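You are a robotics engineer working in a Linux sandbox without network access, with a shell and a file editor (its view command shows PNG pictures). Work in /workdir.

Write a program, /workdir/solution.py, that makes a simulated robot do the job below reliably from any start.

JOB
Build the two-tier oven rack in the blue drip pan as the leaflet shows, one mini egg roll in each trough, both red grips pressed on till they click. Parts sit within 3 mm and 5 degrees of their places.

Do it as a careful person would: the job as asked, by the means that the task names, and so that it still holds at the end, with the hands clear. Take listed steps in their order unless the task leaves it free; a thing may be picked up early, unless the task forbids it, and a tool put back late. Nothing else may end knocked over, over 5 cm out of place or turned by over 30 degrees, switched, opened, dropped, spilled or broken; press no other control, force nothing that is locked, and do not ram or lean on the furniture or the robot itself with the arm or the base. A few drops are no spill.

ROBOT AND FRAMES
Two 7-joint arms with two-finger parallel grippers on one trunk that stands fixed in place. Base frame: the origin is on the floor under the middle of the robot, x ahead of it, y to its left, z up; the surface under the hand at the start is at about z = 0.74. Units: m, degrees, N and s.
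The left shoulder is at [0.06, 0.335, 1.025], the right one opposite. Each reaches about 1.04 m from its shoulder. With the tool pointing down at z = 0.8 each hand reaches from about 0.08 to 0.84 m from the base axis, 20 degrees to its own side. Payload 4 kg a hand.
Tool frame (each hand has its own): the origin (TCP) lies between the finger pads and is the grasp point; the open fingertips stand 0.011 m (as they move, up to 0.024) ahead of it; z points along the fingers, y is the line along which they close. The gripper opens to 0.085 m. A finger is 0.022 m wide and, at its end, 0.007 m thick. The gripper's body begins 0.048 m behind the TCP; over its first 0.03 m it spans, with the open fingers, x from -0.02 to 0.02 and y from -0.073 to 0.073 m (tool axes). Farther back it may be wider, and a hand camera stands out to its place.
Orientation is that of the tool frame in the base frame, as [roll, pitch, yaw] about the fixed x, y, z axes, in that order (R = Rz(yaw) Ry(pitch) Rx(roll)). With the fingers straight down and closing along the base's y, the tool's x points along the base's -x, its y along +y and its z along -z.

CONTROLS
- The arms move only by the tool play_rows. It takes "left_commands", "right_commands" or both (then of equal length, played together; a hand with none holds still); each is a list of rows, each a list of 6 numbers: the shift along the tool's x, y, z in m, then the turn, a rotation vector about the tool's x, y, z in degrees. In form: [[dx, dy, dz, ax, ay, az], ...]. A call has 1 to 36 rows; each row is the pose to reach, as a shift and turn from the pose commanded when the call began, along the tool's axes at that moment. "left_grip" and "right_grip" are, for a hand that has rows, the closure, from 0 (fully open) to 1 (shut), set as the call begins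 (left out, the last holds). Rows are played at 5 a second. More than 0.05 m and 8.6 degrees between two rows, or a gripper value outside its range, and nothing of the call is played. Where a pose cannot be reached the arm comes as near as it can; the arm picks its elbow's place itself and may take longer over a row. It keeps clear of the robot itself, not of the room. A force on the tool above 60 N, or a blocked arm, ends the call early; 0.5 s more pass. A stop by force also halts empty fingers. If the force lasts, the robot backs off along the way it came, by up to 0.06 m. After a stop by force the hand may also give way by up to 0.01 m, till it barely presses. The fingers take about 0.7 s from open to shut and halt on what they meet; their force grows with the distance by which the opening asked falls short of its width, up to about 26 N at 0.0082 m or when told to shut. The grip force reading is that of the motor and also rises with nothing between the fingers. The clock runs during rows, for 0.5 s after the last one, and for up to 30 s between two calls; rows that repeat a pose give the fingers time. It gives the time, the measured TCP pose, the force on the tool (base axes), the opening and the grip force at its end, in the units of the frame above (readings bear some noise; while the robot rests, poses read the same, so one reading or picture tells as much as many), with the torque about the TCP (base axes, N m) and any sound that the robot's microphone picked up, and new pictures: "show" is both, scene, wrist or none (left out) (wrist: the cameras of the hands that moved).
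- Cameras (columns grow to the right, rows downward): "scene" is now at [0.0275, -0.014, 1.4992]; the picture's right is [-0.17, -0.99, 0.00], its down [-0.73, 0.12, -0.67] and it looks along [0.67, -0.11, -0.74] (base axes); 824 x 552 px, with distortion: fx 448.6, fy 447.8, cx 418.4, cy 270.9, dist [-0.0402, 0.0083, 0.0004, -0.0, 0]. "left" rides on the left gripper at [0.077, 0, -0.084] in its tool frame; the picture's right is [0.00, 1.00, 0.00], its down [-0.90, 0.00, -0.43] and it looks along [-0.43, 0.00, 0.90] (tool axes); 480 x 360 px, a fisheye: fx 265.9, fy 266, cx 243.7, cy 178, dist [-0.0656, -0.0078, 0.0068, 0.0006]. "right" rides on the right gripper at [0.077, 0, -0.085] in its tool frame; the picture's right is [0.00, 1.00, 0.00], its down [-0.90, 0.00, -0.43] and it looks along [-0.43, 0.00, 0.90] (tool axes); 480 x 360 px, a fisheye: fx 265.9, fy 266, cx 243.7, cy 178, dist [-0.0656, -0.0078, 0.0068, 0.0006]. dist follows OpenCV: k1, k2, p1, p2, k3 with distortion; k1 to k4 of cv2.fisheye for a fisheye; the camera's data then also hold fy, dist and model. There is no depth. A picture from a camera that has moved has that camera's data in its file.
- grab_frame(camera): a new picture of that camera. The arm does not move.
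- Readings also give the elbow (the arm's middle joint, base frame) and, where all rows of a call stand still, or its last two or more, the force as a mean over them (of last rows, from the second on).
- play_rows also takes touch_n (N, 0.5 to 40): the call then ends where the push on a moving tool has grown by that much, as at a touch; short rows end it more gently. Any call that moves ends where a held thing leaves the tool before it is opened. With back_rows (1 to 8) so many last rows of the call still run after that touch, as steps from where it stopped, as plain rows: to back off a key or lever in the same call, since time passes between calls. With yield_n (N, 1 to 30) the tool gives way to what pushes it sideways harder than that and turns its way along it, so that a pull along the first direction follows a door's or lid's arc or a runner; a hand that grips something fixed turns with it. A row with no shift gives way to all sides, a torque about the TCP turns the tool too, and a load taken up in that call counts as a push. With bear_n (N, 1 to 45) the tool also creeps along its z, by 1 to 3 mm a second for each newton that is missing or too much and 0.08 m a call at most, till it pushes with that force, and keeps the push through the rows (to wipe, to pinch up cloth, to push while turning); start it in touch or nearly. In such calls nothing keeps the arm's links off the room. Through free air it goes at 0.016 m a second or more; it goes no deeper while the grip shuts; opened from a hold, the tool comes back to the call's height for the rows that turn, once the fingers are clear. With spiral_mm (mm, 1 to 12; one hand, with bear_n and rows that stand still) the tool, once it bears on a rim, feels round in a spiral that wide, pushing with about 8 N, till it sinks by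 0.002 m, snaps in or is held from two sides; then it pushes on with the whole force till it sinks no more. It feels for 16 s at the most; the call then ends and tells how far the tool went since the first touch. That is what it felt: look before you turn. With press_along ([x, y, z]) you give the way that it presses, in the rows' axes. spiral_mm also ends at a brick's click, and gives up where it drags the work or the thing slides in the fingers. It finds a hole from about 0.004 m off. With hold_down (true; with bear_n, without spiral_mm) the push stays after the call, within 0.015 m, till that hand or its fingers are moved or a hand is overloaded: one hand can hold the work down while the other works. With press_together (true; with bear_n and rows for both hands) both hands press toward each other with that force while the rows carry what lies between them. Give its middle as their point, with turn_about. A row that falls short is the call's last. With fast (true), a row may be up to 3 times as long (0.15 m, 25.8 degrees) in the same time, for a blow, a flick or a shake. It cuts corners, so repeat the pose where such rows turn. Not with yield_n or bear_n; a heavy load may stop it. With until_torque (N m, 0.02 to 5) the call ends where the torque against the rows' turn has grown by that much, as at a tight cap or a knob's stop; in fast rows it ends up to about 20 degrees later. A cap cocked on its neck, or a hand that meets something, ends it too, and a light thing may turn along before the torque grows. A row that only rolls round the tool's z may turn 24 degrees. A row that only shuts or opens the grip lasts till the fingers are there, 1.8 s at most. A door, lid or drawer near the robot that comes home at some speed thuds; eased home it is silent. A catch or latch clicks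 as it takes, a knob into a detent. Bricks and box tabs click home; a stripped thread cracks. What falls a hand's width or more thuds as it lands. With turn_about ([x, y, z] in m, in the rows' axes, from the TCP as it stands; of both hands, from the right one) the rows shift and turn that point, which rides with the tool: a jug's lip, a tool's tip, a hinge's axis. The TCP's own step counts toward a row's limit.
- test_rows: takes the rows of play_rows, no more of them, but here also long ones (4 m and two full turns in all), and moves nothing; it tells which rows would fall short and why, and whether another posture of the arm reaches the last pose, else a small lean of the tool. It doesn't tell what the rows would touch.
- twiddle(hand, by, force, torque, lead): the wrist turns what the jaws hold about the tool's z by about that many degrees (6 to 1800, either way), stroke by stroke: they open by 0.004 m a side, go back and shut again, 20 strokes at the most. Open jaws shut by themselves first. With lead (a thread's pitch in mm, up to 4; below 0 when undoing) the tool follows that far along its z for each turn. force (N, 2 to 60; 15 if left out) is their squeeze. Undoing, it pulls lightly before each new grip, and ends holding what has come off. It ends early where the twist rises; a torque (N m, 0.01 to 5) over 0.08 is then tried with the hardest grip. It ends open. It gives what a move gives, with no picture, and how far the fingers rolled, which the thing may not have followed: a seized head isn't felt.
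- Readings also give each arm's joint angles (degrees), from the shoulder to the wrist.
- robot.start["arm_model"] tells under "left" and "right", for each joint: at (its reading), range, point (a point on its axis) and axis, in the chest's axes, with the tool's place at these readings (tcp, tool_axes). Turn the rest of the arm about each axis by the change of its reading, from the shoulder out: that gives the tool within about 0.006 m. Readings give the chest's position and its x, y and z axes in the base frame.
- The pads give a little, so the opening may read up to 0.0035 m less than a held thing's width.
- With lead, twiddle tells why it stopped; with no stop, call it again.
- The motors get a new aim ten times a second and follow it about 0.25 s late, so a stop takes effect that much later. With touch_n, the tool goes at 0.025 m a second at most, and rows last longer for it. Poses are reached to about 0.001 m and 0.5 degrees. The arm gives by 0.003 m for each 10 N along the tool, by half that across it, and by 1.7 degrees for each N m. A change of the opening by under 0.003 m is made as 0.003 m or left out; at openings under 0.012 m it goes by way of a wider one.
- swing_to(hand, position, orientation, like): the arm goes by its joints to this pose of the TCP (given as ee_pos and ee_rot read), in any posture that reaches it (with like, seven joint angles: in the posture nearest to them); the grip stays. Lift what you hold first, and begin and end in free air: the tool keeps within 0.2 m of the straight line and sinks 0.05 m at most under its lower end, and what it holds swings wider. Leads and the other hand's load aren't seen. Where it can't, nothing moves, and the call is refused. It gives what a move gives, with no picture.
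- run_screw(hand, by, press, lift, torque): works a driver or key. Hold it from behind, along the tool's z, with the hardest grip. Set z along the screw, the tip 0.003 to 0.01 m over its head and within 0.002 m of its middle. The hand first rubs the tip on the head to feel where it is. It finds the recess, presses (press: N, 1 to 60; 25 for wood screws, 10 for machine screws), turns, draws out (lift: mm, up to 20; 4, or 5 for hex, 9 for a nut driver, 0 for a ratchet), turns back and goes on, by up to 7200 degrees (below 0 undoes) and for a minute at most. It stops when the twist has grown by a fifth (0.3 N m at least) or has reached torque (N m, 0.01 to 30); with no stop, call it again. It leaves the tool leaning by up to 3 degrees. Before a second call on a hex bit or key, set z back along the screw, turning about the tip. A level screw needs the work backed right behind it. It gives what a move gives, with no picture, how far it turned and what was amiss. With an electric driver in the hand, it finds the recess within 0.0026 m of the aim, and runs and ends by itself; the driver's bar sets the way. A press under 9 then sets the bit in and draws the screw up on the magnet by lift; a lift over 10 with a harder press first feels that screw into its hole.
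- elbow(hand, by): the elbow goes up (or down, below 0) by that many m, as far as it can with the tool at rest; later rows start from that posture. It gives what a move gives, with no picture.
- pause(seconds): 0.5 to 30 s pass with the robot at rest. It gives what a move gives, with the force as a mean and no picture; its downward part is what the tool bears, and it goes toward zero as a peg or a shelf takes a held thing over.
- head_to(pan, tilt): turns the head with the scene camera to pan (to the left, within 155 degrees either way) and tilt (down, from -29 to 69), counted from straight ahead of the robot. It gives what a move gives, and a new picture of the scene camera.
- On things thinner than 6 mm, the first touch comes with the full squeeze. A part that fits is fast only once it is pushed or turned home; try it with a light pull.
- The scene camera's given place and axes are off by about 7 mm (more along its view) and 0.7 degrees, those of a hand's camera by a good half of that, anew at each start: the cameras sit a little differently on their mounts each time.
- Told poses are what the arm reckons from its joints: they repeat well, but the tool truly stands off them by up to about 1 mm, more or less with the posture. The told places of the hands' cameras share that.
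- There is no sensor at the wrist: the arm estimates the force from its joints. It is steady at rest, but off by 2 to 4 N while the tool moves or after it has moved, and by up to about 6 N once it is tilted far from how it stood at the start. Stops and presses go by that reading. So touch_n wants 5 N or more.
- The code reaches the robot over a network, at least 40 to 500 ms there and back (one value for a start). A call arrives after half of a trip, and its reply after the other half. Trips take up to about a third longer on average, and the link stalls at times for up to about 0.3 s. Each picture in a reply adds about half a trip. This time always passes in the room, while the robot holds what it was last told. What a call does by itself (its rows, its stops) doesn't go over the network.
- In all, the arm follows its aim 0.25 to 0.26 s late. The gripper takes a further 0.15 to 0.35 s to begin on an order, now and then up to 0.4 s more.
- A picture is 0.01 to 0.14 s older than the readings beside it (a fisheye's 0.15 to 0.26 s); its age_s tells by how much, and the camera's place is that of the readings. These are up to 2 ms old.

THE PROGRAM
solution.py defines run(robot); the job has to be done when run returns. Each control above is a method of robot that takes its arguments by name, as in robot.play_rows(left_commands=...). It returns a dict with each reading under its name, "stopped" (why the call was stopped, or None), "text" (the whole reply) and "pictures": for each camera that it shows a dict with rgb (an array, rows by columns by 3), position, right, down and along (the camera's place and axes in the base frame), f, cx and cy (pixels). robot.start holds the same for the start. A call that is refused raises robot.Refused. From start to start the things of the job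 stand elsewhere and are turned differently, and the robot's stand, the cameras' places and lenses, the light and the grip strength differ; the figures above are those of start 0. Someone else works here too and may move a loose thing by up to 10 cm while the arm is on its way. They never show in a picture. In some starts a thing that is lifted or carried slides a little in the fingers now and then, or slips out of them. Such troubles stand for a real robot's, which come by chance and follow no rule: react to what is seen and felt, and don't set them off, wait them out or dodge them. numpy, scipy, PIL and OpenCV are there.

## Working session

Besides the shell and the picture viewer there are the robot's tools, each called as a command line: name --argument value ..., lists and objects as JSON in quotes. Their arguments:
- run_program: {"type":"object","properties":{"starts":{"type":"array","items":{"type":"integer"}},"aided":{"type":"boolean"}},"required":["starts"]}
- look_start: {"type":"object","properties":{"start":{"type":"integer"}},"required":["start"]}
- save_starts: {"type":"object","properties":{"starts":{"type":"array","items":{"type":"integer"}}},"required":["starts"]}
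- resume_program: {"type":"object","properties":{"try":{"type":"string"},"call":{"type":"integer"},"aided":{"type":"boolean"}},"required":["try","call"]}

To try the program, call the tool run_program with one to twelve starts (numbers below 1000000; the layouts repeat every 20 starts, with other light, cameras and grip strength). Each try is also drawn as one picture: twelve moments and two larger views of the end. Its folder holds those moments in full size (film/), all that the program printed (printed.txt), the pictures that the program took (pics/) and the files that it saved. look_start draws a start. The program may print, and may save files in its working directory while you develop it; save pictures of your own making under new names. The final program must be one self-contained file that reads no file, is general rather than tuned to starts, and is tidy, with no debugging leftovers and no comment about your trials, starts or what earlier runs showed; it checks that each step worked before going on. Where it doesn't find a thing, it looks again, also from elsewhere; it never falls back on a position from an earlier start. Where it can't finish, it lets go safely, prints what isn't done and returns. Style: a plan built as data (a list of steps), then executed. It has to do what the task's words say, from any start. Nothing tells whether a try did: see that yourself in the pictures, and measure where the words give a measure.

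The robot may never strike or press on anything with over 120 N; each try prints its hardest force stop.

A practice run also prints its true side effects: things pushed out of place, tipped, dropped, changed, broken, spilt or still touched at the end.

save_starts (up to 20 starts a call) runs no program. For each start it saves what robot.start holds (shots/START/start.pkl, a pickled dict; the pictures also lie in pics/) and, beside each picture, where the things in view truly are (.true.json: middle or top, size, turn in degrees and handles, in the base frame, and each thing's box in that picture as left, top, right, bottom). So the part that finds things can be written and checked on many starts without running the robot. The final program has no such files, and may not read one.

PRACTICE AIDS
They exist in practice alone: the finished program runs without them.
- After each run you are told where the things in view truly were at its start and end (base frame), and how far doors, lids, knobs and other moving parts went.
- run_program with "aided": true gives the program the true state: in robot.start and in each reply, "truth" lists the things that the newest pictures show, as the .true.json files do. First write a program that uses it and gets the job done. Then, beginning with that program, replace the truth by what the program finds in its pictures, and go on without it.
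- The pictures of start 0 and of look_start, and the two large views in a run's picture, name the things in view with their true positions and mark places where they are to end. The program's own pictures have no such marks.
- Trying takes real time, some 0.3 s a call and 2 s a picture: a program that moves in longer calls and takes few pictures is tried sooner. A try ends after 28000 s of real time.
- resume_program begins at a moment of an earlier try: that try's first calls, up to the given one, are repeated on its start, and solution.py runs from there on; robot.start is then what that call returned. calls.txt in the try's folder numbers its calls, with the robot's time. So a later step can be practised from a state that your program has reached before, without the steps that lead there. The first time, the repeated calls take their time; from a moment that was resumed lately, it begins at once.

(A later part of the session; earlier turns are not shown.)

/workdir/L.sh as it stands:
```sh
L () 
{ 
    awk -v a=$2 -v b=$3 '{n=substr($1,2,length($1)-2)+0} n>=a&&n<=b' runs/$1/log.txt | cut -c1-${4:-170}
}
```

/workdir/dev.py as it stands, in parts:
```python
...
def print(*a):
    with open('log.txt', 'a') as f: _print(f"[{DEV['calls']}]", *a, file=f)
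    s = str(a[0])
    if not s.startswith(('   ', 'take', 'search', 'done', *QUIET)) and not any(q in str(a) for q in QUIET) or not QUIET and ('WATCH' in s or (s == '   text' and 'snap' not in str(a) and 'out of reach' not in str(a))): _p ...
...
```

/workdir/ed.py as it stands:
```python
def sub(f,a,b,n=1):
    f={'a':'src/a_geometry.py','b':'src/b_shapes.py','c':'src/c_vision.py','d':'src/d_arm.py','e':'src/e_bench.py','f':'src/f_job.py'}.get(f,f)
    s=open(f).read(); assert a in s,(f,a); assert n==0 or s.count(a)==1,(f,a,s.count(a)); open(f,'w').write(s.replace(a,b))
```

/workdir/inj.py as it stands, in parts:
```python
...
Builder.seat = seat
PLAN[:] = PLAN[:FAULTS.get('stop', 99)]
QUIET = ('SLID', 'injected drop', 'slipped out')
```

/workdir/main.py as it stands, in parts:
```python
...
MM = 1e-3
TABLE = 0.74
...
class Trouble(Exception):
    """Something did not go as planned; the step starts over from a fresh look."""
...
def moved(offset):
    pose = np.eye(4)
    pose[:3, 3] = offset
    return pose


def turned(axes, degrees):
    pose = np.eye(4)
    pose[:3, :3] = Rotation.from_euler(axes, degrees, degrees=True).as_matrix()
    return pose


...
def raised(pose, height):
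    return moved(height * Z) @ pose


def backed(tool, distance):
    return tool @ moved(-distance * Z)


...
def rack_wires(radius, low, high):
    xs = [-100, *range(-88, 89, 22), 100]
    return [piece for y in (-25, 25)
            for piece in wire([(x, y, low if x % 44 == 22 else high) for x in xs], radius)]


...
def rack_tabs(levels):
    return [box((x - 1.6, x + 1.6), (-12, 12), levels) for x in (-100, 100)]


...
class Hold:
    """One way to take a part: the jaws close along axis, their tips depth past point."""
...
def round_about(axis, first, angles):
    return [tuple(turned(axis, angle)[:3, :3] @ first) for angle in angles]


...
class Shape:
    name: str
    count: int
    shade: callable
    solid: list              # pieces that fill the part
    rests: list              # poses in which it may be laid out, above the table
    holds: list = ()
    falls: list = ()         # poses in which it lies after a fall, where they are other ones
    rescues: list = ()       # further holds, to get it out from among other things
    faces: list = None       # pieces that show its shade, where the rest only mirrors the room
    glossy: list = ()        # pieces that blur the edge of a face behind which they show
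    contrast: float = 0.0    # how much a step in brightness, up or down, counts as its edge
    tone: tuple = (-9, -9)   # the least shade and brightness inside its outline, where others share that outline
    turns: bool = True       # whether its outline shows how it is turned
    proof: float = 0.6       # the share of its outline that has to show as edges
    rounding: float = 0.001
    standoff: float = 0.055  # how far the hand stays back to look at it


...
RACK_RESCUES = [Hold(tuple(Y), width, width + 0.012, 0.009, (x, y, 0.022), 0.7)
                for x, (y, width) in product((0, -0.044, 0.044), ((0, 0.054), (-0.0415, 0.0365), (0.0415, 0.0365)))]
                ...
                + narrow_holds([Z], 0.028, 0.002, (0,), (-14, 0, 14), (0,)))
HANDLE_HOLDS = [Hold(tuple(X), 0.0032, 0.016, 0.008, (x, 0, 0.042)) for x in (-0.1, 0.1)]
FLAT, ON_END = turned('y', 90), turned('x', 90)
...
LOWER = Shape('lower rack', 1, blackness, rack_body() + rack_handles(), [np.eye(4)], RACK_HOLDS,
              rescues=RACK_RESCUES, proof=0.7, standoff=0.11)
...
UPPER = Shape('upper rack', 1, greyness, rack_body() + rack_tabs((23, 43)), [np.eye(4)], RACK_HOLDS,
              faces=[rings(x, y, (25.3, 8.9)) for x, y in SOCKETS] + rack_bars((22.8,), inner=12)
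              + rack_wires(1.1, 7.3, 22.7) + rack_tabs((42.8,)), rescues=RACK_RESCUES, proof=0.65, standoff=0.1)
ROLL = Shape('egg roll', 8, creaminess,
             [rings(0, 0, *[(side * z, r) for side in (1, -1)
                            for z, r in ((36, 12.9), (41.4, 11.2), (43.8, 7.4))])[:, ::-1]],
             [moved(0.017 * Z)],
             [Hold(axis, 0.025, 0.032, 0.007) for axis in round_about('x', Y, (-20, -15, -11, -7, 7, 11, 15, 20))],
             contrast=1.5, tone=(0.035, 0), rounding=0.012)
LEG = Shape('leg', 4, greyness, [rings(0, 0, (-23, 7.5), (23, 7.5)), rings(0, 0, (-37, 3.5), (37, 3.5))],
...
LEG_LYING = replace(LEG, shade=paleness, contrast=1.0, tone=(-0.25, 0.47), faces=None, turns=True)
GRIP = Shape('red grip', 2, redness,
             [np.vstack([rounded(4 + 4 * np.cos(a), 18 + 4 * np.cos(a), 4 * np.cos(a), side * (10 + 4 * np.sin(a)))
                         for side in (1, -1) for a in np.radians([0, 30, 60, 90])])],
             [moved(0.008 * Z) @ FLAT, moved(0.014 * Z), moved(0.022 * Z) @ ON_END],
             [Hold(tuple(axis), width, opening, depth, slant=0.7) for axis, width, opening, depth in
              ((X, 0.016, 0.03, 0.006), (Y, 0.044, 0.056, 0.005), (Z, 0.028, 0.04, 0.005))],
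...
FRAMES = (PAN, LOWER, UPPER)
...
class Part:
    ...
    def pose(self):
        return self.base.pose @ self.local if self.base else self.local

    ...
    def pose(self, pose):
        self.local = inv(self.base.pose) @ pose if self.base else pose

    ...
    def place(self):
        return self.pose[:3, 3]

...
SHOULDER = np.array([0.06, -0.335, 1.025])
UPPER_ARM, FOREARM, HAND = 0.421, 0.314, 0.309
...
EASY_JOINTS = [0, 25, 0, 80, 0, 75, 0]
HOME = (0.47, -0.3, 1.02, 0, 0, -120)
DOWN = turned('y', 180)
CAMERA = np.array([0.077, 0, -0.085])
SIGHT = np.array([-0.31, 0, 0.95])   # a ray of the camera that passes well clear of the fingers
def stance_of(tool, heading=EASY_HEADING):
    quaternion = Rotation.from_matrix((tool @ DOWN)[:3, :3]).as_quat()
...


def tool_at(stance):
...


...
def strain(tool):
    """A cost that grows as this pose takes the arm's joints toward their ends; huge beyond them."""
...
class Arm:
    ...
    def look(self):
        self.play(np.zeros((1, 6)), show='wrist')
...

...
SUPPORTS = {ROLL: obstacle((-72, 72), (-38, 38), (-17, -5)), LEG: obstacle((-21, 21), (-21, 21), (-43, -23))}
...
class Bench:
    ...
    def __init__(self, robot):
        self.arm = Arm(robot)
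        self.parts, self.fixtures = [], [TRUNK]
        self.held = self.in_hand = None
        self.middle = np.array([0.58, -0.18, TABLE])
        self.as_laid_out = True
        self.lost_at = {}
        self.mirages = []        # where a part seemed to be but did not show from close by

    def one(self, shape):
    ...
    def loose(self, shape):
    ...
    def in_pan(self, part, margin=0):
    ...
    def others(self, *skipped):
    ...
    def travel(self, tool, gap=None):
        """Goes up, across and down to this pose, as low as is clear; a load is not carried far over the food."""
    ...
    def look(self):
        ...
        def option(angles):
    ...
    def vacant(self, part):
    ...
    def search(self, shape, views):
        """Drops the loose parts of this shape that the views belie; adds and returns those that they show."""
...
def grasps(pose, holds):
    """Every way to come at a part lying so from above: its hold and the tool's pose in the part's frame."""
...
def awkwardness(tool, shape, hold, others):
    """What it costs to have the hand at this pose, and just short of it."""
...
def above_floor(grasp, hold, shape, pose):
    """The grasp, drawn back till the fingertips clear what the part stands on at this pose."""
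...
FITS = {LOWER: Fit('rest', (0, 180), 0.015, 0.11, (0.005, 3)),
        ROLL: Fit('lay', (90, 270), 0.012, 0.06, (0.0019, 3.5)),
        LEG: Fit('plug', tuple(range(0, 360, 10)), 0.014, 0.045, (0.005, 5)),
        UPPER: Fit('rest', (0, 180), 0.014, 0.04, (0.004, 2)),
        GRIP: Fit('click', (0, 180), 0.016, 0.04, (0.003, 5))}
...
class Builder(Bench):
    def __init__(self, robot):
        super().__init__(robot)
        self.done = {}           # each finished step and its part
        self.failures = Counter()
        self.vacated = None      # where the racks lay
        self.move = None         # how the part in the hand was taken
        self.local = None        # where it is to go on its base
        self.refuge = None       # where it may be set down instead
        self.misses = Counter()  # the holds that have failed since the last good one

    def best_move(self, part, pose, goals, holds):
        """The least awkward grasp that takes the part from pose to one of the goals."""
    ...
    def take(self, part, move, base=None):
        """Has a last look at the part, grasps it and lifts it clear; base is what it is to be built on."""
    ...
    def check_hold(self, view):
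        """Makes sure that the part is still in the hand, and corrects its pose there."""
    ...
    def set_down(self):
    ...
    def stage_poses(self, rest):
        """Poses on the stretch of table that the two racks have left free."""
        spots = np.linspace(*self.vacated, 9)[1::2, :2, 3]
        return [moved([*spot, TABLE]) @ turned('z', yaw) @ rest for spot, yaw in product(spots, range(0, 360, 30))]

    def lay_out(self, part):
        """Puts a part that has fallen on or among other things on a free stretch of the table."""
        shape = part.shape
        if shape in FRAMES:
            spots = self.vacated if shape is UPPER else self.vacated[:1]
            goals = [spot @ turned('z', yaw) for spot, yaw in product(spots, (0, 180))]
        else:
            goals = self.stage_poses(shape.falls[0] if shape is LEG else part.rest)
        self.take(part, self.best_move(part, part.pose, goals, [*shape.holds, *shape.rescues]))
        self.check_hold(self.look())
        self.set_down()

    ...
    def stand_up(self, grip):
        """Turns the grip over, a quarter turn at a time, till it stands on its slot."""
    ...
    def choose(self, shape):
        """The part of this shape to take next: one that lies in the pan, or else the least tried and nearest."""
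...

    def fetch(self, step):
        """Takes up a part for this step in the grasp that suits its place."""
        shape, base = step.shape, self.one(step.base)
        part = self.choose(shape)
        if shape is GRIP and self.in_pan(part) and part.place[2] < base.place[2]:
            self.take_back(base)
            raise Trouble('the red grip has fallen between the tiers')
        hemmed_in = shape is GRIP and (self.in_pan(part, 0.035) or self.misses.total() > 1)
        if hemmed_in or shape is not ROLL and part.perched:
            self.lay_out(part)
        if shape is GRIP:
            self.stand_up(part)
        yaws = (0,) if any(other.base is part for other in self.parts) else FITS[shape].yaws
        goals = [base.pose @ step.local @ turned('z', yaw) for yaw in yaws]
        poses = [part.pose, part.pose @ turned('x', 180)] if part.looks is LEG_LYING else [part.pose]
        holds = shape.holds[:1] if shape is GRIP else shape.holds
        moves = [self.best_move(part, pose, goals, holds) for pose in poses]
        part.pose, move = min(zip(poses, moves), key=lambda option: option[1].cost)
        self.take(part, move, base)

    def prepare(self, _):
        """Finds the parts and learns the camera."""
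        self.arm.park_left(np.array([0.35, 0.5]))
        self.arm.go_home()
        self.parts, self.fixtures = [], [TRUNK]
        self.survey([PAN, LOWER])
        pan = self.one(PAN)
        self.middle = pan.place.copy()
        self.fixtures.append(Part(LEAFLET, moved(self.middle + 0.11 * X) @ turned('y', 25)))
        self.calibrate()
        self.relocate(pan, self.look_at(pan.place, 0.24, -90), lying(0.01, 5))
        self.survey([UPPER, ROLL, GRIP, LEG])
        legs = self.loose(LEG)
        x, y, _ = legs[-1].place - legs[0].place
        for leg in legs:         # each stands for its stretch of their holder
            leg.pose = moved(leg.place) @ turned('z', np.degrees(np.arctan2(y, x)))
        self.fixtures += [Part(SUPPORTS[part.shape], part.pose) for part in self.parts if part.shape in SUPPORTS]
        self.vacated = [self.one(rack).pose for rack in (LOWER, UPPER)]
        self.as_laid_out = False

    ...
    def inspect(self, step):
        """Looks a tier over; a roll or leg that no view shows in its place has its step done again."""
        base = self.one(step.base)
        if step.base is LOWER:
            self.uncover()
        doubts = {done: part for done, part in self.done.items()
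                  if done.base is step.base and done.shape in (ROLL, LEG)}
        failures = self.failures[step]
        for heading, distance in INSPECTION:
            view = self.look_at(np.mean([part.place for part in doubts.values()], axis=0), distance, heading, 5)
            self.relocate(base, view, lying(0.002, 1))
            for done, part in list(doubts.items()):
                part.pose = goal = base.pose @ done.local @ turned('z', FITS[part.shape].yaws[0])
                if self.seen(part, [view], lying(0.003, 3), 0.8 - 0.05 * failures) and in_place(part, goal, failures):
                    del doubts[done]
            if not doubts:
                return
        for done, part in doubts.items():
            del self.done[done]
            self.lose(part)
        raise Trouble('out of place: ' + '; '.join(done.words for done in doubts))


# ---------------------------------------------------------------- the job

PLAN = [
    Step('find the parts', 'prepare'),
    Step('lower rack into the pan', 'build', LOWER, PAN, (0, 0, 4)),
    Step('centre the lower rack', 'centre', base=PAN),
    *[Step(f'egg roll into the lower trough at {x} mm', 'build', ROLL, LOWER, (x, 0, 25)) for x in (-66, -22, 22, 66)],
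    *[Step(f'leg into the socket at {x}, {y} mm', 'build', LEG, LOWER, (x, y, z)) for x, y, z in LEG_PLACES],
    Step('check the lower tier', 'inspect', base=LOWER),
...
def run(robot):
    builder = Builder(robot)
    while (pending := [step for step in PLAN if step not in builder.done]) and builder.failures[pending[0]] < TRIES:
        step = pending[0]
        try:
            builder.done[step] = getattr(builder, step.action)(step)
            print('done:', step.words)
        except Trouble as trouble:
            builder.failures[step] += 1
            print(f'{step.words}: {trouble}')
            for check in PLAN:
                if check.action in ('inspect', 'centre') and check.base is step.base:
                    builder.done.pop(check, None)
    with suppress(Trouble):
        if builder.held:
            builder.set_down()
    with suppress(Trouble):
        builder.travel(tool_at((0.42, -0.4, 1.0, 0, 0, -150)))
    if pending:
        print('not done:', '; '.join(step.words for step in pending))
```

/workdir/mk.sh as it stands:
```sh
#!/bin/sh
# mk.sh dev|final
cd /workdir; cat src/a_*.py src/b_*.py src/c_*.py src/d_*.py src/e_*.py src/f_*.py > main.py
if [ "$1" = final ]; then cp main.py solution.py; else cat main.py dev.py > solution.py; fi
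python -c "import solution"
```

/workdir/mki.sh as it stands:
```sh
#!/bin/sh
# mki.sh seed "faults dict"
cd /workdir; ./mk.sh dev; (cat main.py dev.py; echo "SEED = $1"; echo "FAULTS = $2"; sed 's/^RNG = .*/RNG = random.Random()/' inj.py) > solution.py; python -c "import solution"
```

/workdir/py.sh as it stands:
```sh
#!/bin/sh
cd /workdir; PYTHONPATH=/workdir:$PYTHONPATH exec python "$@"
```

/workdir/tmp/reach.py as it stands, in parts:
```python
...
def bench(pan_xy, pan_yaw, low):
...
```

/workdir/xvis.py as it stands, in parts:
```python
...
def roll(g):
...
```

```bash
cd /workdir && cat > tmp/reach4.py <<'E'
from reach import *
b,lower=bench((.65,-.1),-90,(.5,-.48))
goals=[lower.pose@moved(np.array([-66,0,25])*MM)@turned('z',y) for y in (90,270)]
H=lambda tilts,xs:[Hold(axis,.025,.032,.007,(x,0,0),.7) for axis in round_about('x',Y,tilts) for x in xs]
for r,holds in ((.895,ROLL.holds),(.93,H((-30,30),(0,)))):
  p=SHOULDER[:2]+r*np.array([np.cos(np.radians(46)),np.sin(np.radians(46))])
  ro=Part(ROLL,moved([*p,.757]))
  L=[]
  for hold,g in grasps(ro.pose,holds):
    g=above_floor(g,hold,ROLL,ro.pose); t=ro.pose@g
    span=norm(t[:3,3]-HAND*t[:3,2]-SHOULDER)
    L.append((round(span,3),round(t[2,2],2),stance_of(t)[3:].round(),round(strain(t),1),round(strain(backed(t,.055)),1),round(strain(raised(t,.09)),1),round(awkwardness(t,ROLL,hold,[]),1),[round(awkwardness(G@g,ROLL,hold,b.others()),1) for G in goals]))
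  for l in sorted(L,key=lambda l:l[0])[:8]: print(*l)
  print()
E
./py.sh tmp/reach4.py | sed 's/np.float64//g'
```

```text
0.676 -0.54 [  13.  -56. -190.] 1.4 2.1 0.7 6.6 [(129.1), (824.3)]
0.678 -0.6 [ 15. -51.  -9.] 1.0 1.6 0.6 6.3 [(131.0), (731.4)]
0.678 -0.6 [  15.  -51. -189.] 0.5 1.0 0.1 5.2 [(130.5), (731.4)]
0.678 -0.47 [  12.  -61. -192.] 2.3 3.0 1.5 inf [inf, inf]
0.682 -0.66 [ 16. -46.  -8.] 0.5 0.7 0.5 4.5 [(132.6), (639.8)]
0.682 -0.66 [  16.  -46. -188.] 0.0 0.2 0.0 4.0 [(132.1), (639.8)]
0.689 -0.72 [ 17. -41.  -7.] 0.6 0.5 0.6 4.1 [(135.1), (550.6)]
0.689 -0.72 [  17.  -41. -187.] 0.1 0.0 0.1 3.6 [(134.6), (550.6)]

0.681 -0.56 [ 22. -52. -14.] 1.8 3.3 0.8 10.4 [(141.2), (844.1)]
0.681 -0.56 [  22.  -52. -194.] 1.3 2.8 0.3 9.4 [(140.7), (844.1)]
0.682 -0.5 [  20.  -57. -196.] 2.4 3.9 1.2 10.9 [(137.5), (935.7)]
0.684 -0.61 [ 23. -47. -13.] 0.7 1.8 0.5 8.0 [(145.2), (752.2)]
0.684 -0.61 [  23.  -47. -193.] 0.2 1.3 0.0 7.5 [(144.7), (752.2)]
0.688 -0.43 [  18.  -62. -198.] 3.3 104.5 2.1 inf [inf, inf]
0.689 -0.66 [ 25. -42. -11.] 0.7 0.9 0.6 6.8 [(140.3), (661.2)]
0.689 -0.66 [  25.  -42. -191.] 0.2 0.3 0.1 6.3 [(139.8), (661.2)]
```

```bash
cd /workdir && cat runs/0[3-5]*/log.txt | grep "\] take " | ./py.sh -c "
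import sys,re,collections,numpy as np
D=collections.defaultdict(list)
for l in sys.stdin:
    m=re.search(r'take (.*) cost ([\d.]+)',l)
    if m: D[m[1]].append(float(m[2]))
for k,v in D.items(): print(k,len(v),np.percentile(v,[50,90,97,99,100]).round(1))
"; grep -H "take egg roll cost \([6-9]\|[1-9][0-9]\)\." runs/0[3-5]*/log.txt | cut -c6-170 | tail -12
```

```text
lower rack 120 [0.  0.2 2.2 3.  6. ]
egg roll 694 [  2.    4.9   6.2  12.2 105. ]
leg 546 [ 0.   3.8 32.6 47.2 69.2]
upper rack 146 [ 0.   6.8 43.3 43.3 43.3]
red grip 445 [ 0.3  3.8  5.1  8.7 12.3]
037_start19/log.txt:[446] take egg roll cost 12.4 [   0.66   -0.23    0.8    -6.3    -5.65 -174.17] -> [   0.65   -0.11    0.86    7.1    -0.71 -174.75]
038_start19/log.txt:[58] take egg roll cost 6.5 [  0.64   0.17   0.77   5.63 -10.81  -7.77] -> [   0.65   -0.1     0.79   -7.78    9.38 -175.59]
040_start27/log.txt:[416] take egg roll cost 8.0 [  0.61   0.25   0.78  13.46 -11.9   -8.54] -> [   0.6    -0.13    0.86  -14.79   10.19 -181.63]
041_start31/log.txt:[309] take egg roll cost 6.4 [   0.51    0.29    0.77   14.69   -5.81 -183.57] -> [  0.61  -0.15   0.86 -14.12   7.07  -8.58]
041_start31/log.txt:[357] take egg roll cost 8.3 [   0.62    0.28    0.78   13.55  -20.79 -184.98] -> [   0.61   -0.12    0.86   11.47  -22.01 -190.55]
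041_start31/log.txt:[399] take egg roll cost 13.2 [   0.61   -0.15    0.86   -6.59    0.96 -188.26] -> [   0.61   -0.15    0.86  -19.69    3.63 -188.05]
041_start32/log.txt:[336] take egg roll cost 6.1 [   0.64    0.17    0.77   -2.35  -25.79 -169.02] -> [   0.62   -0.19    0.86   -4.25  -25.55 -173.25]
046_start45/log.txt:[287] take egg roll cost 6.5 [   0.62    0.2     0.77   -2.9   -25.74 -170.23] -> [   0.65   -0.2     0.86   -4.49  -25.51 -173.79]
048_start51/log.txt:[318] take egg roll cost 6.4 [   0.51    0.29    0.77   14.66   -5.88 -183.83] -> [  0.61  -0.15   0.86 -14.05   7.21  -9.15]
048_start51/log.txt:[370] take egg roll cost 8.5 [   0.62    0.29    0.78    8.51  -30.61 -185.7 ] -> [   0.61   -0.12    0.86    5.39  -31.32 -191.48]
048_start52/log.txt:[345] take egg roll cost 7.7 [   0.62   -0.06    0.86   15.35   -3.71 -175.57] -> [   0.62   -0.06    0.86   15.33   -3.78 -175.84]
048_start52/log.txt:[360] take egg roll cost 6.1 [   0.64    0.17    0.77   -2.31  -25.8  -168.92] -> [   0.62   -0.19    0.86   -4.48  -25.51 -173.75]
```

```bash
cd /workdir && ./py.sh - <<'E'
from ed import sub
sub('b', """HANDLE_HOLDS = [""", """TAB_HOLDS = [Hold(tuple(X), 0.0032, 0.016, 0.012, (x, 0, 0.036)) for x in (-0.1, 0.1)]
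HANDLE_HOLDS = [""")
sub('b', """              + rack_wires(1.1, 7.3, 22.7) + rack_tabs((42.8,)), rescues=RACK_RESCUES, proof=0.65, standoff=0.1)""",
"""              + rack_wires(1.1, 7.3, 22.7) + rack_tabs((42.8,)),
              rescues=RACK_RESCUES, far_holds=TAB_HOLDS, proof=0.65, standoff=0.1)""".replace("RACK_RESCUES, far_holds=TAB_HOLDS","RACK_RESCUES + TAB_HOLDS"))
sub('b', "    rescues: list = ()       # further holds, to get it out from among other things", "    rescues: list = ()       # further holds, to get it out from among other things or from far off")
sub('f', "        self.vacated = None      # where the racks lay\n", "        self.vacated = {}        # where rolls and racks lay, and so may wait again\n")
sub('f', "np.linspace(*self.vacated, 9)", "np.linspace(*self.vacated[UPPER], 9)")
sub('f', '''        """Puts a part that has fallen on or among other things on a free stretch of the table."""
        shape = part.shape
        if shape in FRAMES:
            spots = self.vacated if shape is UPPER else self.vacated[:1]
            goals = [spot @ turned('z', yaw) for spot, yaw in product(spots, (0, 180))]
''', '''        """Moves a part that lies far off, or on or among other things, to a free spot."""
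        shape = part.shape
        if spots := self.vacated.get(shape):
            spots = [spot for spot in spots if self.vacant(Part(shape, spot))] or spots
            goals = [spot @ turned('z', yaw) for spot, yaw in product(spots, (0, 180))]
''')
sub('f', '''    def fetch(self, step):
        """Takes up a part for this step in the grasp that suits its place."""
''', '''    def move_for(self, part, step):
        """The grasp that suits both the part as it lies and its place."""
        shape = part.shape
        yaws = (0,) if any(other.base is part for other in self.parts) else FITS[shape].yaws
        goals = [self.one(step.base).pose @ step.local @ turned('z', yaw) for yaw in yaws]
        poses = [part.pose, part.pose @ turned('x', 180)] if part.looks is LEG_LYING else [part.pose]
        holds = shape.holds[:1] if shape is GRIP else shape.holds
        moves = [self.best_move(part, pose, goals, holds) for pose in poses]
        part.pose, move = min(zip(poses, moves), key=lambda option: option[1].cost)
        return move

    def fetch(self, step):
        """Takes up a part for this step, by way of a free spot if it lies badly."""
''')
sub('f', '''        if hemmed_in or shape is not ROLL and part.perched:
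            self.lay_out(part)
        if shape is GRIP:
            self.stand_up(part)
        yaws = (0,) if any(other.base is part for other in self.parts) else FITS[shape].yaws
        goals = [base.pose @ step.local @ turned('z', yaw) for yaw in yaws]
        poses = [part.pose, part.pose @ turned('x', 180)] if part.looks is LEG_LYING else [part.pose]
        holds = shape.holds[:1] if shape is GRIP else shape.holds
        moves = [self.best_move(part, pose, goals, holds) for pose in poses]
        part.pose, move = min(zip(poses, moves), key=lambda option: option[1].cost)
        self.take(part, move, base)
''', '''        far_off = shape in (ROLL, UPPER) and not self.in_pan(part) and self.move_for(part, step).cost > 12
        if hemmed_in or far_off or shape is not ROLL and part.perched:
            self.lay_out(part)
        if shape is GRIP:
            self.stand_up(part)
        self.take(part, self.move_for(part, step), base)
''')
sub('f', '''        self.vacated = [self.one(rack).pose for rack in (LOWER, UPPER)]
''', '''        lower, upper = self.one(LOWER).pose, self.one(UPPER).pose
        self.vacated = {ROLL: [roll.pose for roll in self.loose(ROLL)], LOWER: [lower], UPPER: [lower, upper]}
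''')
sub('f', '''        raise Trouble('out of place: ' + '; '.join(done.words for done in doubts))
''', '''        raise Trouble('out of place: ' + '; '.join(done.words for done in doubts))

    def withdraw(self):
        """Sets down what the hand may hold and takes it clear of the work."""
        for _ in range(3):
            with suppress(Trouble):
                if self.held:
                    self.check_hold(self.look())
                    self.set_down()
                return self.travel(tool_at(ASIDE))
''')
sub('f', '''    with suppress(Trouble):
        if builder.held:
            builder.set_down()
    with suppress(Trouble):
        builder.travel(tool_at((0.42, -0.4, 1.0, 0, 0, -150)))
''', '''    builder.withdraw()
''')
sub('d', "HOME = (0.47, -0.3, 1.02, 0, 0, -120)\n", "HOME = (0.47, -0.3, 1.02, 0, 0, -120)\nASIDE = (0.42, -0.4, 1.0, 0, 0, -150)\n")
sub('e', "        self.middle = np.array([0.58, -0.18, TABLE])\n", "        self.middle = np.array([0.58, -0.18, TABLE])     # what the search goes round: the table, then the pan\n")
s=open('inj.py').read()
s=s.replace("PLAN[:] =","""_fetch = Builder.fetch
FETCHED = Counter()
def fetch(self, step):
    FETCHED[step.shape] += 1; far = FAULTS.get(('far', step.shape.name, FETCHED[step.shape]))
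    if far:
        part = self.choose(step.shape); part.snags = 0; r, ang, yaw = far
        goal = moved([*(SHOULDER[:2] + r * turned('z', ang)[:2, 0]), TABLE + .013 * (step.shape is ROLL)]) @ turned('z', yaw)
        self.take(part, self.best_move(part, part.pose, [goal, goal @ turned('z', 180)], [*part.shape.holds, *part.shape.rescues])); self.check_hold(self.look()); self.set_down()
        print('INJECT far', part.shape.name, goal[:3, 3]); part.snags = -1
        if step.shape is UPPER: self.vacated[UPPER][1] = goal
    return _fetch(self, step)
Builder.fetch = fetch
_lay_out = Builder.lay_out
def lay_out(self, part):
    _lay_out(self, part); print('LAID OUT', part.shape.name, part.place * 1e3)
Builder.lay_out = lay_out
PLAN[:] =""")
open('inj.py','w').write(s)
E
./mki.sh 1 "{('far','upper rack',1):(.80,-12,80), ('far','egg roll',7):(.915,33,0)}"; ./py.sh - <<'E'
import numpy as np
for r,a in ((.8,-12),(.915,33)): print(np.array([.06,-.335])+r*np.array([np.cos(np.radians(a)),np.sin(np.radians(a))]))
E
```

```text
[ 0.84251808 -0.50132935]
[0.82738357 0.16334472]
```

View /workdir/shots/12/pics/000_scene.png

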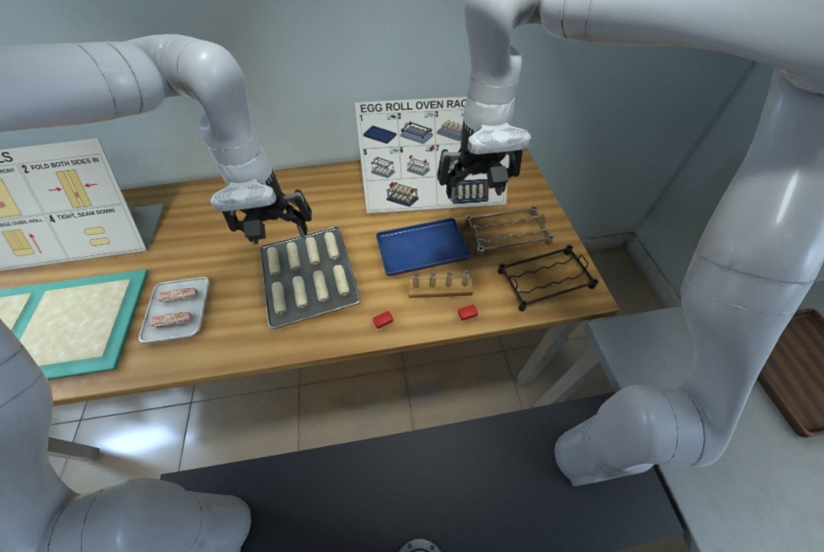

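```bash
cd /workdir && ./mki.sh 1 "{('far','upper rack',1):(.79,-12,80), ('far','egg roll',6):(.915,44,0)}"
```

```text
(no output)
```

run_program --starts '[59]' --aided true

```text
start 59: the program ran to its end; ended at 1103 s after 462 calls; force stops 0; side effects: none; picture: runs/060_start59/film.png
truly, at the start (base frame, m): blue drip pan middle [0.652, -0.171, 0.749], turned -85.0 degrees; black lower rack middle [0.619, -0.448, 0.763], turned -100.0 degrees; silver upper rack middle [0.843, -0.492, 0.762], turned 1.0 degrees; rack leg middle [0.528, -0.08, 0.783], turned -90.0 degrees; rack leg middle [0.528, -0.119, 0.783], turned -90.0 degrees; rack leg middle [0.528, -0.159, 0.783], turned -90.0 degrees; rack leg middle [0.527, -0.199, 0.783], turned -90.0 degrees; mini egg roll middle [0.523, 0.187, 0.757], turned -6.0 degrees; mini egg roll middle [0.517, 0.135, 0.757], turned -6.0 degrees; mini egg roll middle [0.511, 0.083, 0.757], turned -6.0 degrees; mini egg roll middle [0.505, 0.032, 0.757], turned -6.0 degrees; mini egg roll middle [0.642, 0.173, 0.757], turned -6.0 degrees; mini egg roll middle [0.636, 0.122, 0.757], turned -6.0 degrees; mini egg roll middle [0.63, 0.07, 0.757], turned -6.0 degrees; mini egg roll middle [0.625, 0.018, 0.757], turned -6.0 degrees; red grip middle [0.525, -0.278, 0.748], turned -143.0 degrees
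truly, at the end (base frame, m): blue drip pan middle [0.652, -0.171, 0.749], turned -85.0 degrees; black lower rack middle [0.652, -0.171, 0.767], turned -85.0 degrees; silver upper rack middle [0.653, -0.171, 0.838], turned 95.0 degrees; rack leg middle [0.603, -0.275, 0.793], turned -85.0 degrees; rack leg middle [0.586, -0.076, 0.793], turned -95.0 degrees; rack leg middle [0.702, -0.066, 0.793], turned -95.0 degrees; rack leg middle [0.719, -0.265, 0.793], turned -95.0 degrees; mini egg roll middle [0.646, -0.105, 0.841], turned 5.0 degrees; mini egg roll middle [0.654, -0.193, 0.769], turned 5.0 degrees; mini egg roll middle [0.65, -0.149, 0.769], turned 5.0 degrees; mini egg roll middle [0.647, -0.105, 0.769], turned 5.0 degrees; mini egg roll middle [0.655, -0.192, 0.841], turned 5.0 degrees; mini egg roll middle [0.651, -0.149, 0.841], turned 5.0 degrees; mini egg roll middle [0.659, -0.236, 0.841], turned 5.0 degrees; mini egg roll middle [0.658, -0.237, 0.769], turned 5.0 degrees; red grip middle [0.661, -0.271, 0.858], turned -85.0 degrees
[276] INJECT far upper rack [ 0.83 -0.5   0.74]
[291] LAID OUT upper rack [ 618.98 -448.17  740.  ]
[413] egg roll into the upper trough at 66 mm: the egg roll cannot be reached
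[461] VERDICT ok lower rack 0.0/0.0/0 egg roll 1.3/1.5/0 leg 1.0/1.0/0 upper rack 1.0/1.0/0 red grip 0.8/0.5/0
[461] cpu 64 views 132
```

```bash
cd /workdir && source L.sh; L 060_start59 258 300 170; ./mki.sh 1 "{('far','egg roll',8):(.92,49,-3)}"; ./py.sh - <<'E'
import numpy as np
for r,a in ((.92,49),): print(np.array([.06,-.335])+r*np.array([np.cos(np.radians(a)),np.sin(np.radians(a))]))
E
```

```text
[259]    CENTRE true [0. 0.] 0.0 seen [-0.23 -0.15] -0.4 1.00 0.92
[259] done: centre the lower tier
[259] take upper rack cost 2.4 [   0.74   -0.49    0.79  -24.99   -0.66 -268.48] -> [   0.81   -0.6     0.79   -4.34  -24.62 -190.  ]
[261]    fit upper rack  0.97/1 moved 0.6 0.0 (-1.0 0.5 0.0|0.5 t0)
[263]    fit upper rack  0.96/1 moved 0.2 0.0 (-0.8 0.6 0.0|0.5 t0)
[263]    unmoved True
[266]    took gap 4.0 F 21.8 [3.6, 65.5, 19.0, 43.8, 8.2, 69.8, -87.0]
[267]    load upper rack (0.3 0.3 1.1|0.5 t1) gap 4.0 F 22.0
[267]    fit upper rack held 0.95/1 moved 1.9 0.9 (0.1 -0.1 -0.6|0.2 t1)
[267]    fit upper rack held 0.96/1 moved 3.3 0.9 (0.1 -0.1 -0.7|0.2 t1)
[267]    fit upper rack held 0.95/1 moved 8.2 0.9 (0.0 -0.1 -0.7|0.2 t1)
[273]    lowered short -0.6 [-1.5, 0.8, 2.8] [-22.0, 65.3, -0.3, 50.2, -8.9, 39.9, 17.5]
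[276] INJECT far upper rack [ 0.83 -0.5   0.74]
[276] take upper rack cost 2.8 [   0.85   -0.4     0.79   -3.47  -19.7  -190.  ] -> [   0.63   -0.35    0.79   -3.33  -19.72 -189.58]
[279]    fit upper rack  0.99/1 moved 0.7 0.2 (-0.6 -0.4 0.0|-0.2 t0)
[281]    fit upper rack  0.95/1 moved 0.2 0.1 (-0.4 -0.5 0.0|-0.2 t0)
[281]    unmoved True
[284]    took gap 4.0 F 22.5 [-2.9, 65.5, 5.4, 40.3, -3.7, 54.7, -4.1]
[285]    load upper rack (-1.2 0.3 1.6|-0.1 t1) gap 4.0 F 22.2
[285]    fit upper rack held 0.93/1 moved 1.1 0.5 (-0.6 0.3 0.9|0.1 t1)
[285]    fit upper rack held 0.94/1 moved 4.3 0.5 (-0.5 0.3 0.8|0.1 t1)
[285]    fit upper rack held 0.94/1 moved 9.2 0.4 (-0.5 0.3 0.8|0.1 t1)
[286]    text ['right hand out of reach, approached as far as the arm can: row 5 (row 5: joint 4 at its end (1 is at the shoulder); short by 0.011 m and 0.0 degrees)']
[289]    lowered short 0.5 [-0.5, 0.0, 1.5] [4.5, 42.7, 6.7, 102.0, -2.2, 15.8, -8.2]
[291] LAID OUT upper rack [ 618.98 -448.17  740.  ]
[291] take upper rack cost 0.0 [  0.62  -0.45   0.77  -0.     0.   -99.58] -> [  0.65  -0.17   0.84  -0.    -0.   -85.07]
[293]    fit upper rack  0.99/1 moved 0.8 0.1 (-0.2 -0.1 0.0|0.3 t0)
[295]    fit upper rack  0.90/1 moved 0.2 0.0 (-0.1 0.1 0.0|0.3 t0)
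[295]    unmoved True
[298]    took gap 54.0 F 24.3 [-21.6, 51.1, -18.2, 76.6, 17.2, 55.0, 80.2]
[300]    load upper rack (0.2 -0.1 -0.0|0.0 t0) gap 54.0 F 24.7
[300]    fit upper rack held 0.79/1 moved 1.5 0.6 (-0.1 0.0 1.5|-0.0 t0)
[300]    fit upper rack held 0.80/1 moved 6.4 0.6 (-0.1 0.0 1.4|-0.0 t0)
[300]    fit upper rack held 0.44/1 moved 4.1 1.2 (0.5 1.4 -6.5|0.1 t0)
[300]    fit drip pan  1.00/1 moved 0.1 0.0 (0.2 0.1 0.0|0.3 t0)
[0.66357431 0.35933281]
```

```bash
cd /workdir && ./mki.sh 1 "{('far','egg roll',8):(.92,50,-3)}"
```

```text
(no output)
```

run_program --starts '[71]' --aided true

```text
start 71: the program ran to its end; ended at 993 s after 411 calls; force stops 0; side effects: none; picture: runs/061_start71/film.png
truly, at the start (base frame, m): blue drip pan middle [0.619, -0.092, 0.749], turned -98.0 degrees; black lower rack middle [0.485, -0.353, 0.763], turned 87.0 degrees; silver upper rack middle [0.658, -0.352, 0.762], turned 87.0 degrees; rack leg middle [0.46, -0.071, 0.783], turned -82.0 degrees; rack leg middle [0.466, -0.111, 0.783], turned -82.0 degrees; rack leg middle [0.472, -0.15, 0.783], turned -82.0 degrees; rack leg middle [0.478, -0.19, 0.783], turned -82.0 degrees; mini egg roll middle [0.509, 0.295, 0.757], turned -3.0 degrees; mini egg roll middle [0.507, 0.243, 0.757], turned -3.0 degrees; mini egg roll middle [0.505, 0.191, 0.757], turned -3.0 degrees; mini egg roll middle [0.502, 0.139, 0.757], turned -3.0 degrees; mini egg roll middle [0.629, 0.289, 0.757], turned -3.0 degrees; mini egg roll middle [0.627, 0.237, 0.757], turned -3.0 degrees; mini egg roll middle [0.625, 0.185, 0.757], turned -3.0 degrees; mini egg roll middle [0.622, 0.133, 0.757], turned -3.0 degrees; red grip middle [0.37, -0.302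, 0.748], turned 39.0 degrees
truly, at the end (base frame, m): blue drip pan middle [0.619, -0.092, 0.749], turned -98.0 degrees; black lower rack middle [0.618, -0.092, 0.767], turned 82.0 degrees; silver upper rack middle [0.619, -0.092, 0.838], turned 82.0 degrees; rack leg middle [0.547, -0.183, 0.793], turned -78.0 degrees; rack leg middle [0.575, 0.015, 0.793], turned -78.0 degrees; rack leg middle [0.69, -0.001, 0.793], turned -98.0 degrees; rack leg middle [0.662, -0.199, 0.793], turned -78.0 degrees; mini egg roll middle [0.609, -0.157, 0.841], turned 172.0 degrees; mini egg roll middle [0.616, -0.114, 0.769], turned -8.0 degrees; mini egg roll middle [0.621, -0.07, 0.769], turned -8.0 degrees; mini egg roll middle [0.627, -0.026, 0.769], turned -8.0 degrees; mini egg roll middle [0.617, -0.114, 0.841], turned -8.0 degrees; mini egg roll middle [0.623, -0.07, 0.841], turned -8.0 degrees; mini egg roll middle [0.628, -0.027, 0.841], turned -8.0 degrees; mini egg roll middle [0.608, -0.157, 0.769], turned 172.0 degrees; red grip middle [0.633, 0.007, 0.858], turned -98.0 degrees
[392] egg roll into the upper trough at 22 mm: the egg roll cannot be reached
[410] VERDICT ok lower rack 1.0/1.0/0 egg roll 1.1/1.8/0 leg 0.6/0.6/0 upper rack 1.0/0.0/0 red grip 0.1/0.1/0
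[410] cpu 60 views 119
```

```bash
cd /workdir && ./mk.sh final && cat > tmp/reach5.py <<'E'
from reach import *
def chain(r,ang,yaw):
    p=SHOULDER[:2]+r*np.array([np.cos(np.radians(ang)),np.sin(np.radians(ang))])
    far=moved([*p,.757])@turned('z',yaw)
    spots=[far@moved([-.12*i,-.052*j,0]) for i in (0,1) for j in range(4)]
    c=np.mean([s[:2,3] for s in spots],axis=0)
    b,lower=bench(c-(-.06,.30),-90,(.5,-.48))
    up=Part(UPPER,moved(.072*Z),lower); b.parts.append(up)
    b.fixtures+=[Part(SUPPORTS[ROLL],s) for s in spots]
    for x in (-66,66,-22): b.parts.append(Part(ROLL,moved(np.array([x,0,25])*MM)@turned('z',90),up))
    for x in (-100,100): b.parts.append(Part(GRIP,moved(np.array([x,0,42])*MM),up))
    ro=Part(ROLL,far); b.parts.append(ro); step=PLAN[-2]; out=[]
    for k in range(3):
        m=b.move_for(ro,step); out.append('%.0f'%min(m.cost,999))
        if m.cost<=12: break
        S=[s for s in spots if b.vacant(Part(ROLL,s))]
        m=b.best_move(ro,ro.pose,[s@turned('z',y) for s in S for y in (0,180)],ROLL.holds); out.append('L%.0f'%min(m.cost,999))
        if m.cost>40: break
        ro.pose=m.goal
    return '>'.join(out)
for ang in (42,48):
  for yaw in (-15,0,15):
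    print(ang,yaw,*['%14s'%chain(r,ang,yaw) for r in (.84,.86,.88,.90,.92,.94)])
E
./py.sh tmp/reach5.py
```

```text
42 -15              8             10       13>L17>3      145>L22>3       999>L999       999>L999
42 0              6              8              9       12>L18>4       16>L20>4 136>L28>12>L17>5
42 15              5              6              7             10       13>L18>5      116>L20>6
48 -15              9       12>L17>3       999>L999       999>L999       999>L999       999>L999
48 0              7              9             11      125>L18>4      135>L21>4       999>L999
48 15              5              7              8             11       20>L19>5      121>L22>5
```

```bash
cd /workdir && ./py.sh - <<'E'
from ed import sub
sub('b', """             contrast=1.5, tone=(0.035, 0), rounding=0.012)""", """             rescues=[Hold(axis, 0.025, 0.032, 0.007, slant=0.7) for axis in round_about('x', Y, (-30, 30))],
             contrast=1.5, tone=(0.035, 0), rounding=0.012)""")
s=open('inj.py').read()
s=s.replace("    if far:\n","""    if far == 'tilt':
        part = self.choose(step.shape); part.snags = 0
        goals = [s @ turned('z', y) for s in self.vacated[ROLL] if self.vacant(Part(ROLL, s)) for y in (0, 180)]
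        self.take(part, self.best_move(part, part.pose, goals, ROLL.rescues)); self.check_hold(self.look()); self.set_down(); print('INJECT tilt'); part.snags = -1
    elif far:
""")
open('inj.py','w').write(s)
E
./mk.sh final; sed -i 's/,ROLL.holds); out/,[*ROLL.holds,*ROLL.rescues]); out/' tmp/reach5.py; ./py.sh tmp/reach5.py; ./mki.sh 1 "{('far','egg roll',8):(.92,50,-3),('far','egg roll',3):'tilt',('far','egg roll',5):'tilt',('far','egg roll',7):'tilt'}"
```

```text
42 -15              8             10       13>L17>3      145>L22>3      999>L25>4       999>L999
42 0              6              8              9       12>L18>4       16>L20>4      136>L25>5
42 15              5              6              7             10       13>L18>5      116>L20>6
48 -15              9       12>L17>3      999>L24>2      999>L24>3      999>L25>4       999>L999
48 0              7              9             11      125>L18>4      135>L21>4     999>L31>10
48 15              5              7              8             11       20>L19>5      121>L22>5
```

run_program --starts '[71]' --aided true

```text
start 71: the program ran to its end; ended at 1099 s after 456 calls; force stops 0; side effects: none; picture: runs/062_start71/film.png
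truly, at the start (base frame, m): blue drip pan middle [0.619, -0.092, 0.749], turned -98.0 degrees; black lower rack middle [0.485, -0.353, 0.763], turned 87.0 degrees; silver upper rack middle [0.658, -0.352, 0.762], turned 87.0 degrees; rack leg middle [0.46, -0.071, 0.783], turned -82.0 degrees; rack leg middle [0.466, -0.111, 0.783], turned -82.0 degrees; rack leg middle [0.472, -0.15, 0.783], turned -82.0 degrees; rack leg middle [0.478, -0.19, 0.783], turned -82.0 degrees; mini egg roll middle [0.509, 0.295, 0.757], turned -3.0 degrees; mini egg roll middle [0.507, 0.243, 0.757], turned -3.0 degrees; mini egg roll middle [0.505, 0.191, 0.757], turned -3.0 degrees; mini egg roll middle [0.502, 0.139, 0.757], turned -3.0 degrees; mini egg roll middle [0.629, 0.289, 0.757], turned -3.0 degrees; mini egg roll middle [0.627, 0.237, 0.757], turned -3.0 degrees; mini egg roll middle [0.625, 0.185, 0.757], turned -3.0 degrees; mini egg roll middle [0.622, 0.133, 0.757], turned -3.0 degrees; red grip middle [0.37, -0.302, 0.748], turned 39.0 degrees
truly, at the end (base frame, m): blue drip pan middle [0.619, -0.093, 0.749], turned -98.0 degrees; black lower rack middle [0.618, -0.093, 0.767], turned 82.0 degrees; silver upper rack middle [0.619, -0.093, 0.838], turned 82.0 degrees; rack leg middle [0.547, -0.183, 0.793], turned -79.0 degrees; rack leg middle [0.576, 0.015, 0.793], turned -78.0 degrees; rack leg middle [0.691, -0.003, 0.793], turned -88.0 degrees; rack leg middle [0.661, -0.2, 0.793], turned -78.0 degrees; mini egg roll middle [0.607, -0.157, 0.841], turned 172.0 degrees; mini egg roll middle [0.609, -0.158, 0.769], turned 172.0 degrees; mini egg roll middle [0.622, -0.071, 0.769], turned -8.0 degrees; mini egg roll middle [0.628, -0.028, 0.769], turned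 -8.0 degrees; mini egg roll middle [0.617, -0.114, 0.841], turned -8.0 degrees; mini egg roll middle [0.623, -0.071, 0.841], turned -8.0 degrees; mini egg roll middle [0.628, -0.027, 0.841], turned -8.0 degrees; mini egg roll middle [0.616, -0.115, 0.769], turned -8.0 degrees; red grip middle [0.633, 0.006, 0.858], turned -99.0 degrees
[161] egg roll into the lower trough at 66 mm: the fingers did not close on the egg roll
[180] egg roll into the lower trough at 66 mm: the egg roll sits 2.5 mm off its place, or askew
[189] egg roll into the lower trough at 66 mm: the fingers did not close on the egg roll
[189] egg roll into the lower trough at 66 mm: the egg roll cannot be reached
[455] VERDICT CHECK lower rack 1.0/1.0/0 egg roll 3.1/3.1/0 leg 1.9/1.5/0 upper rack 1.0/0.0/0 red grip 0.1/0.1/1
[455] cpu 68 views 133
```

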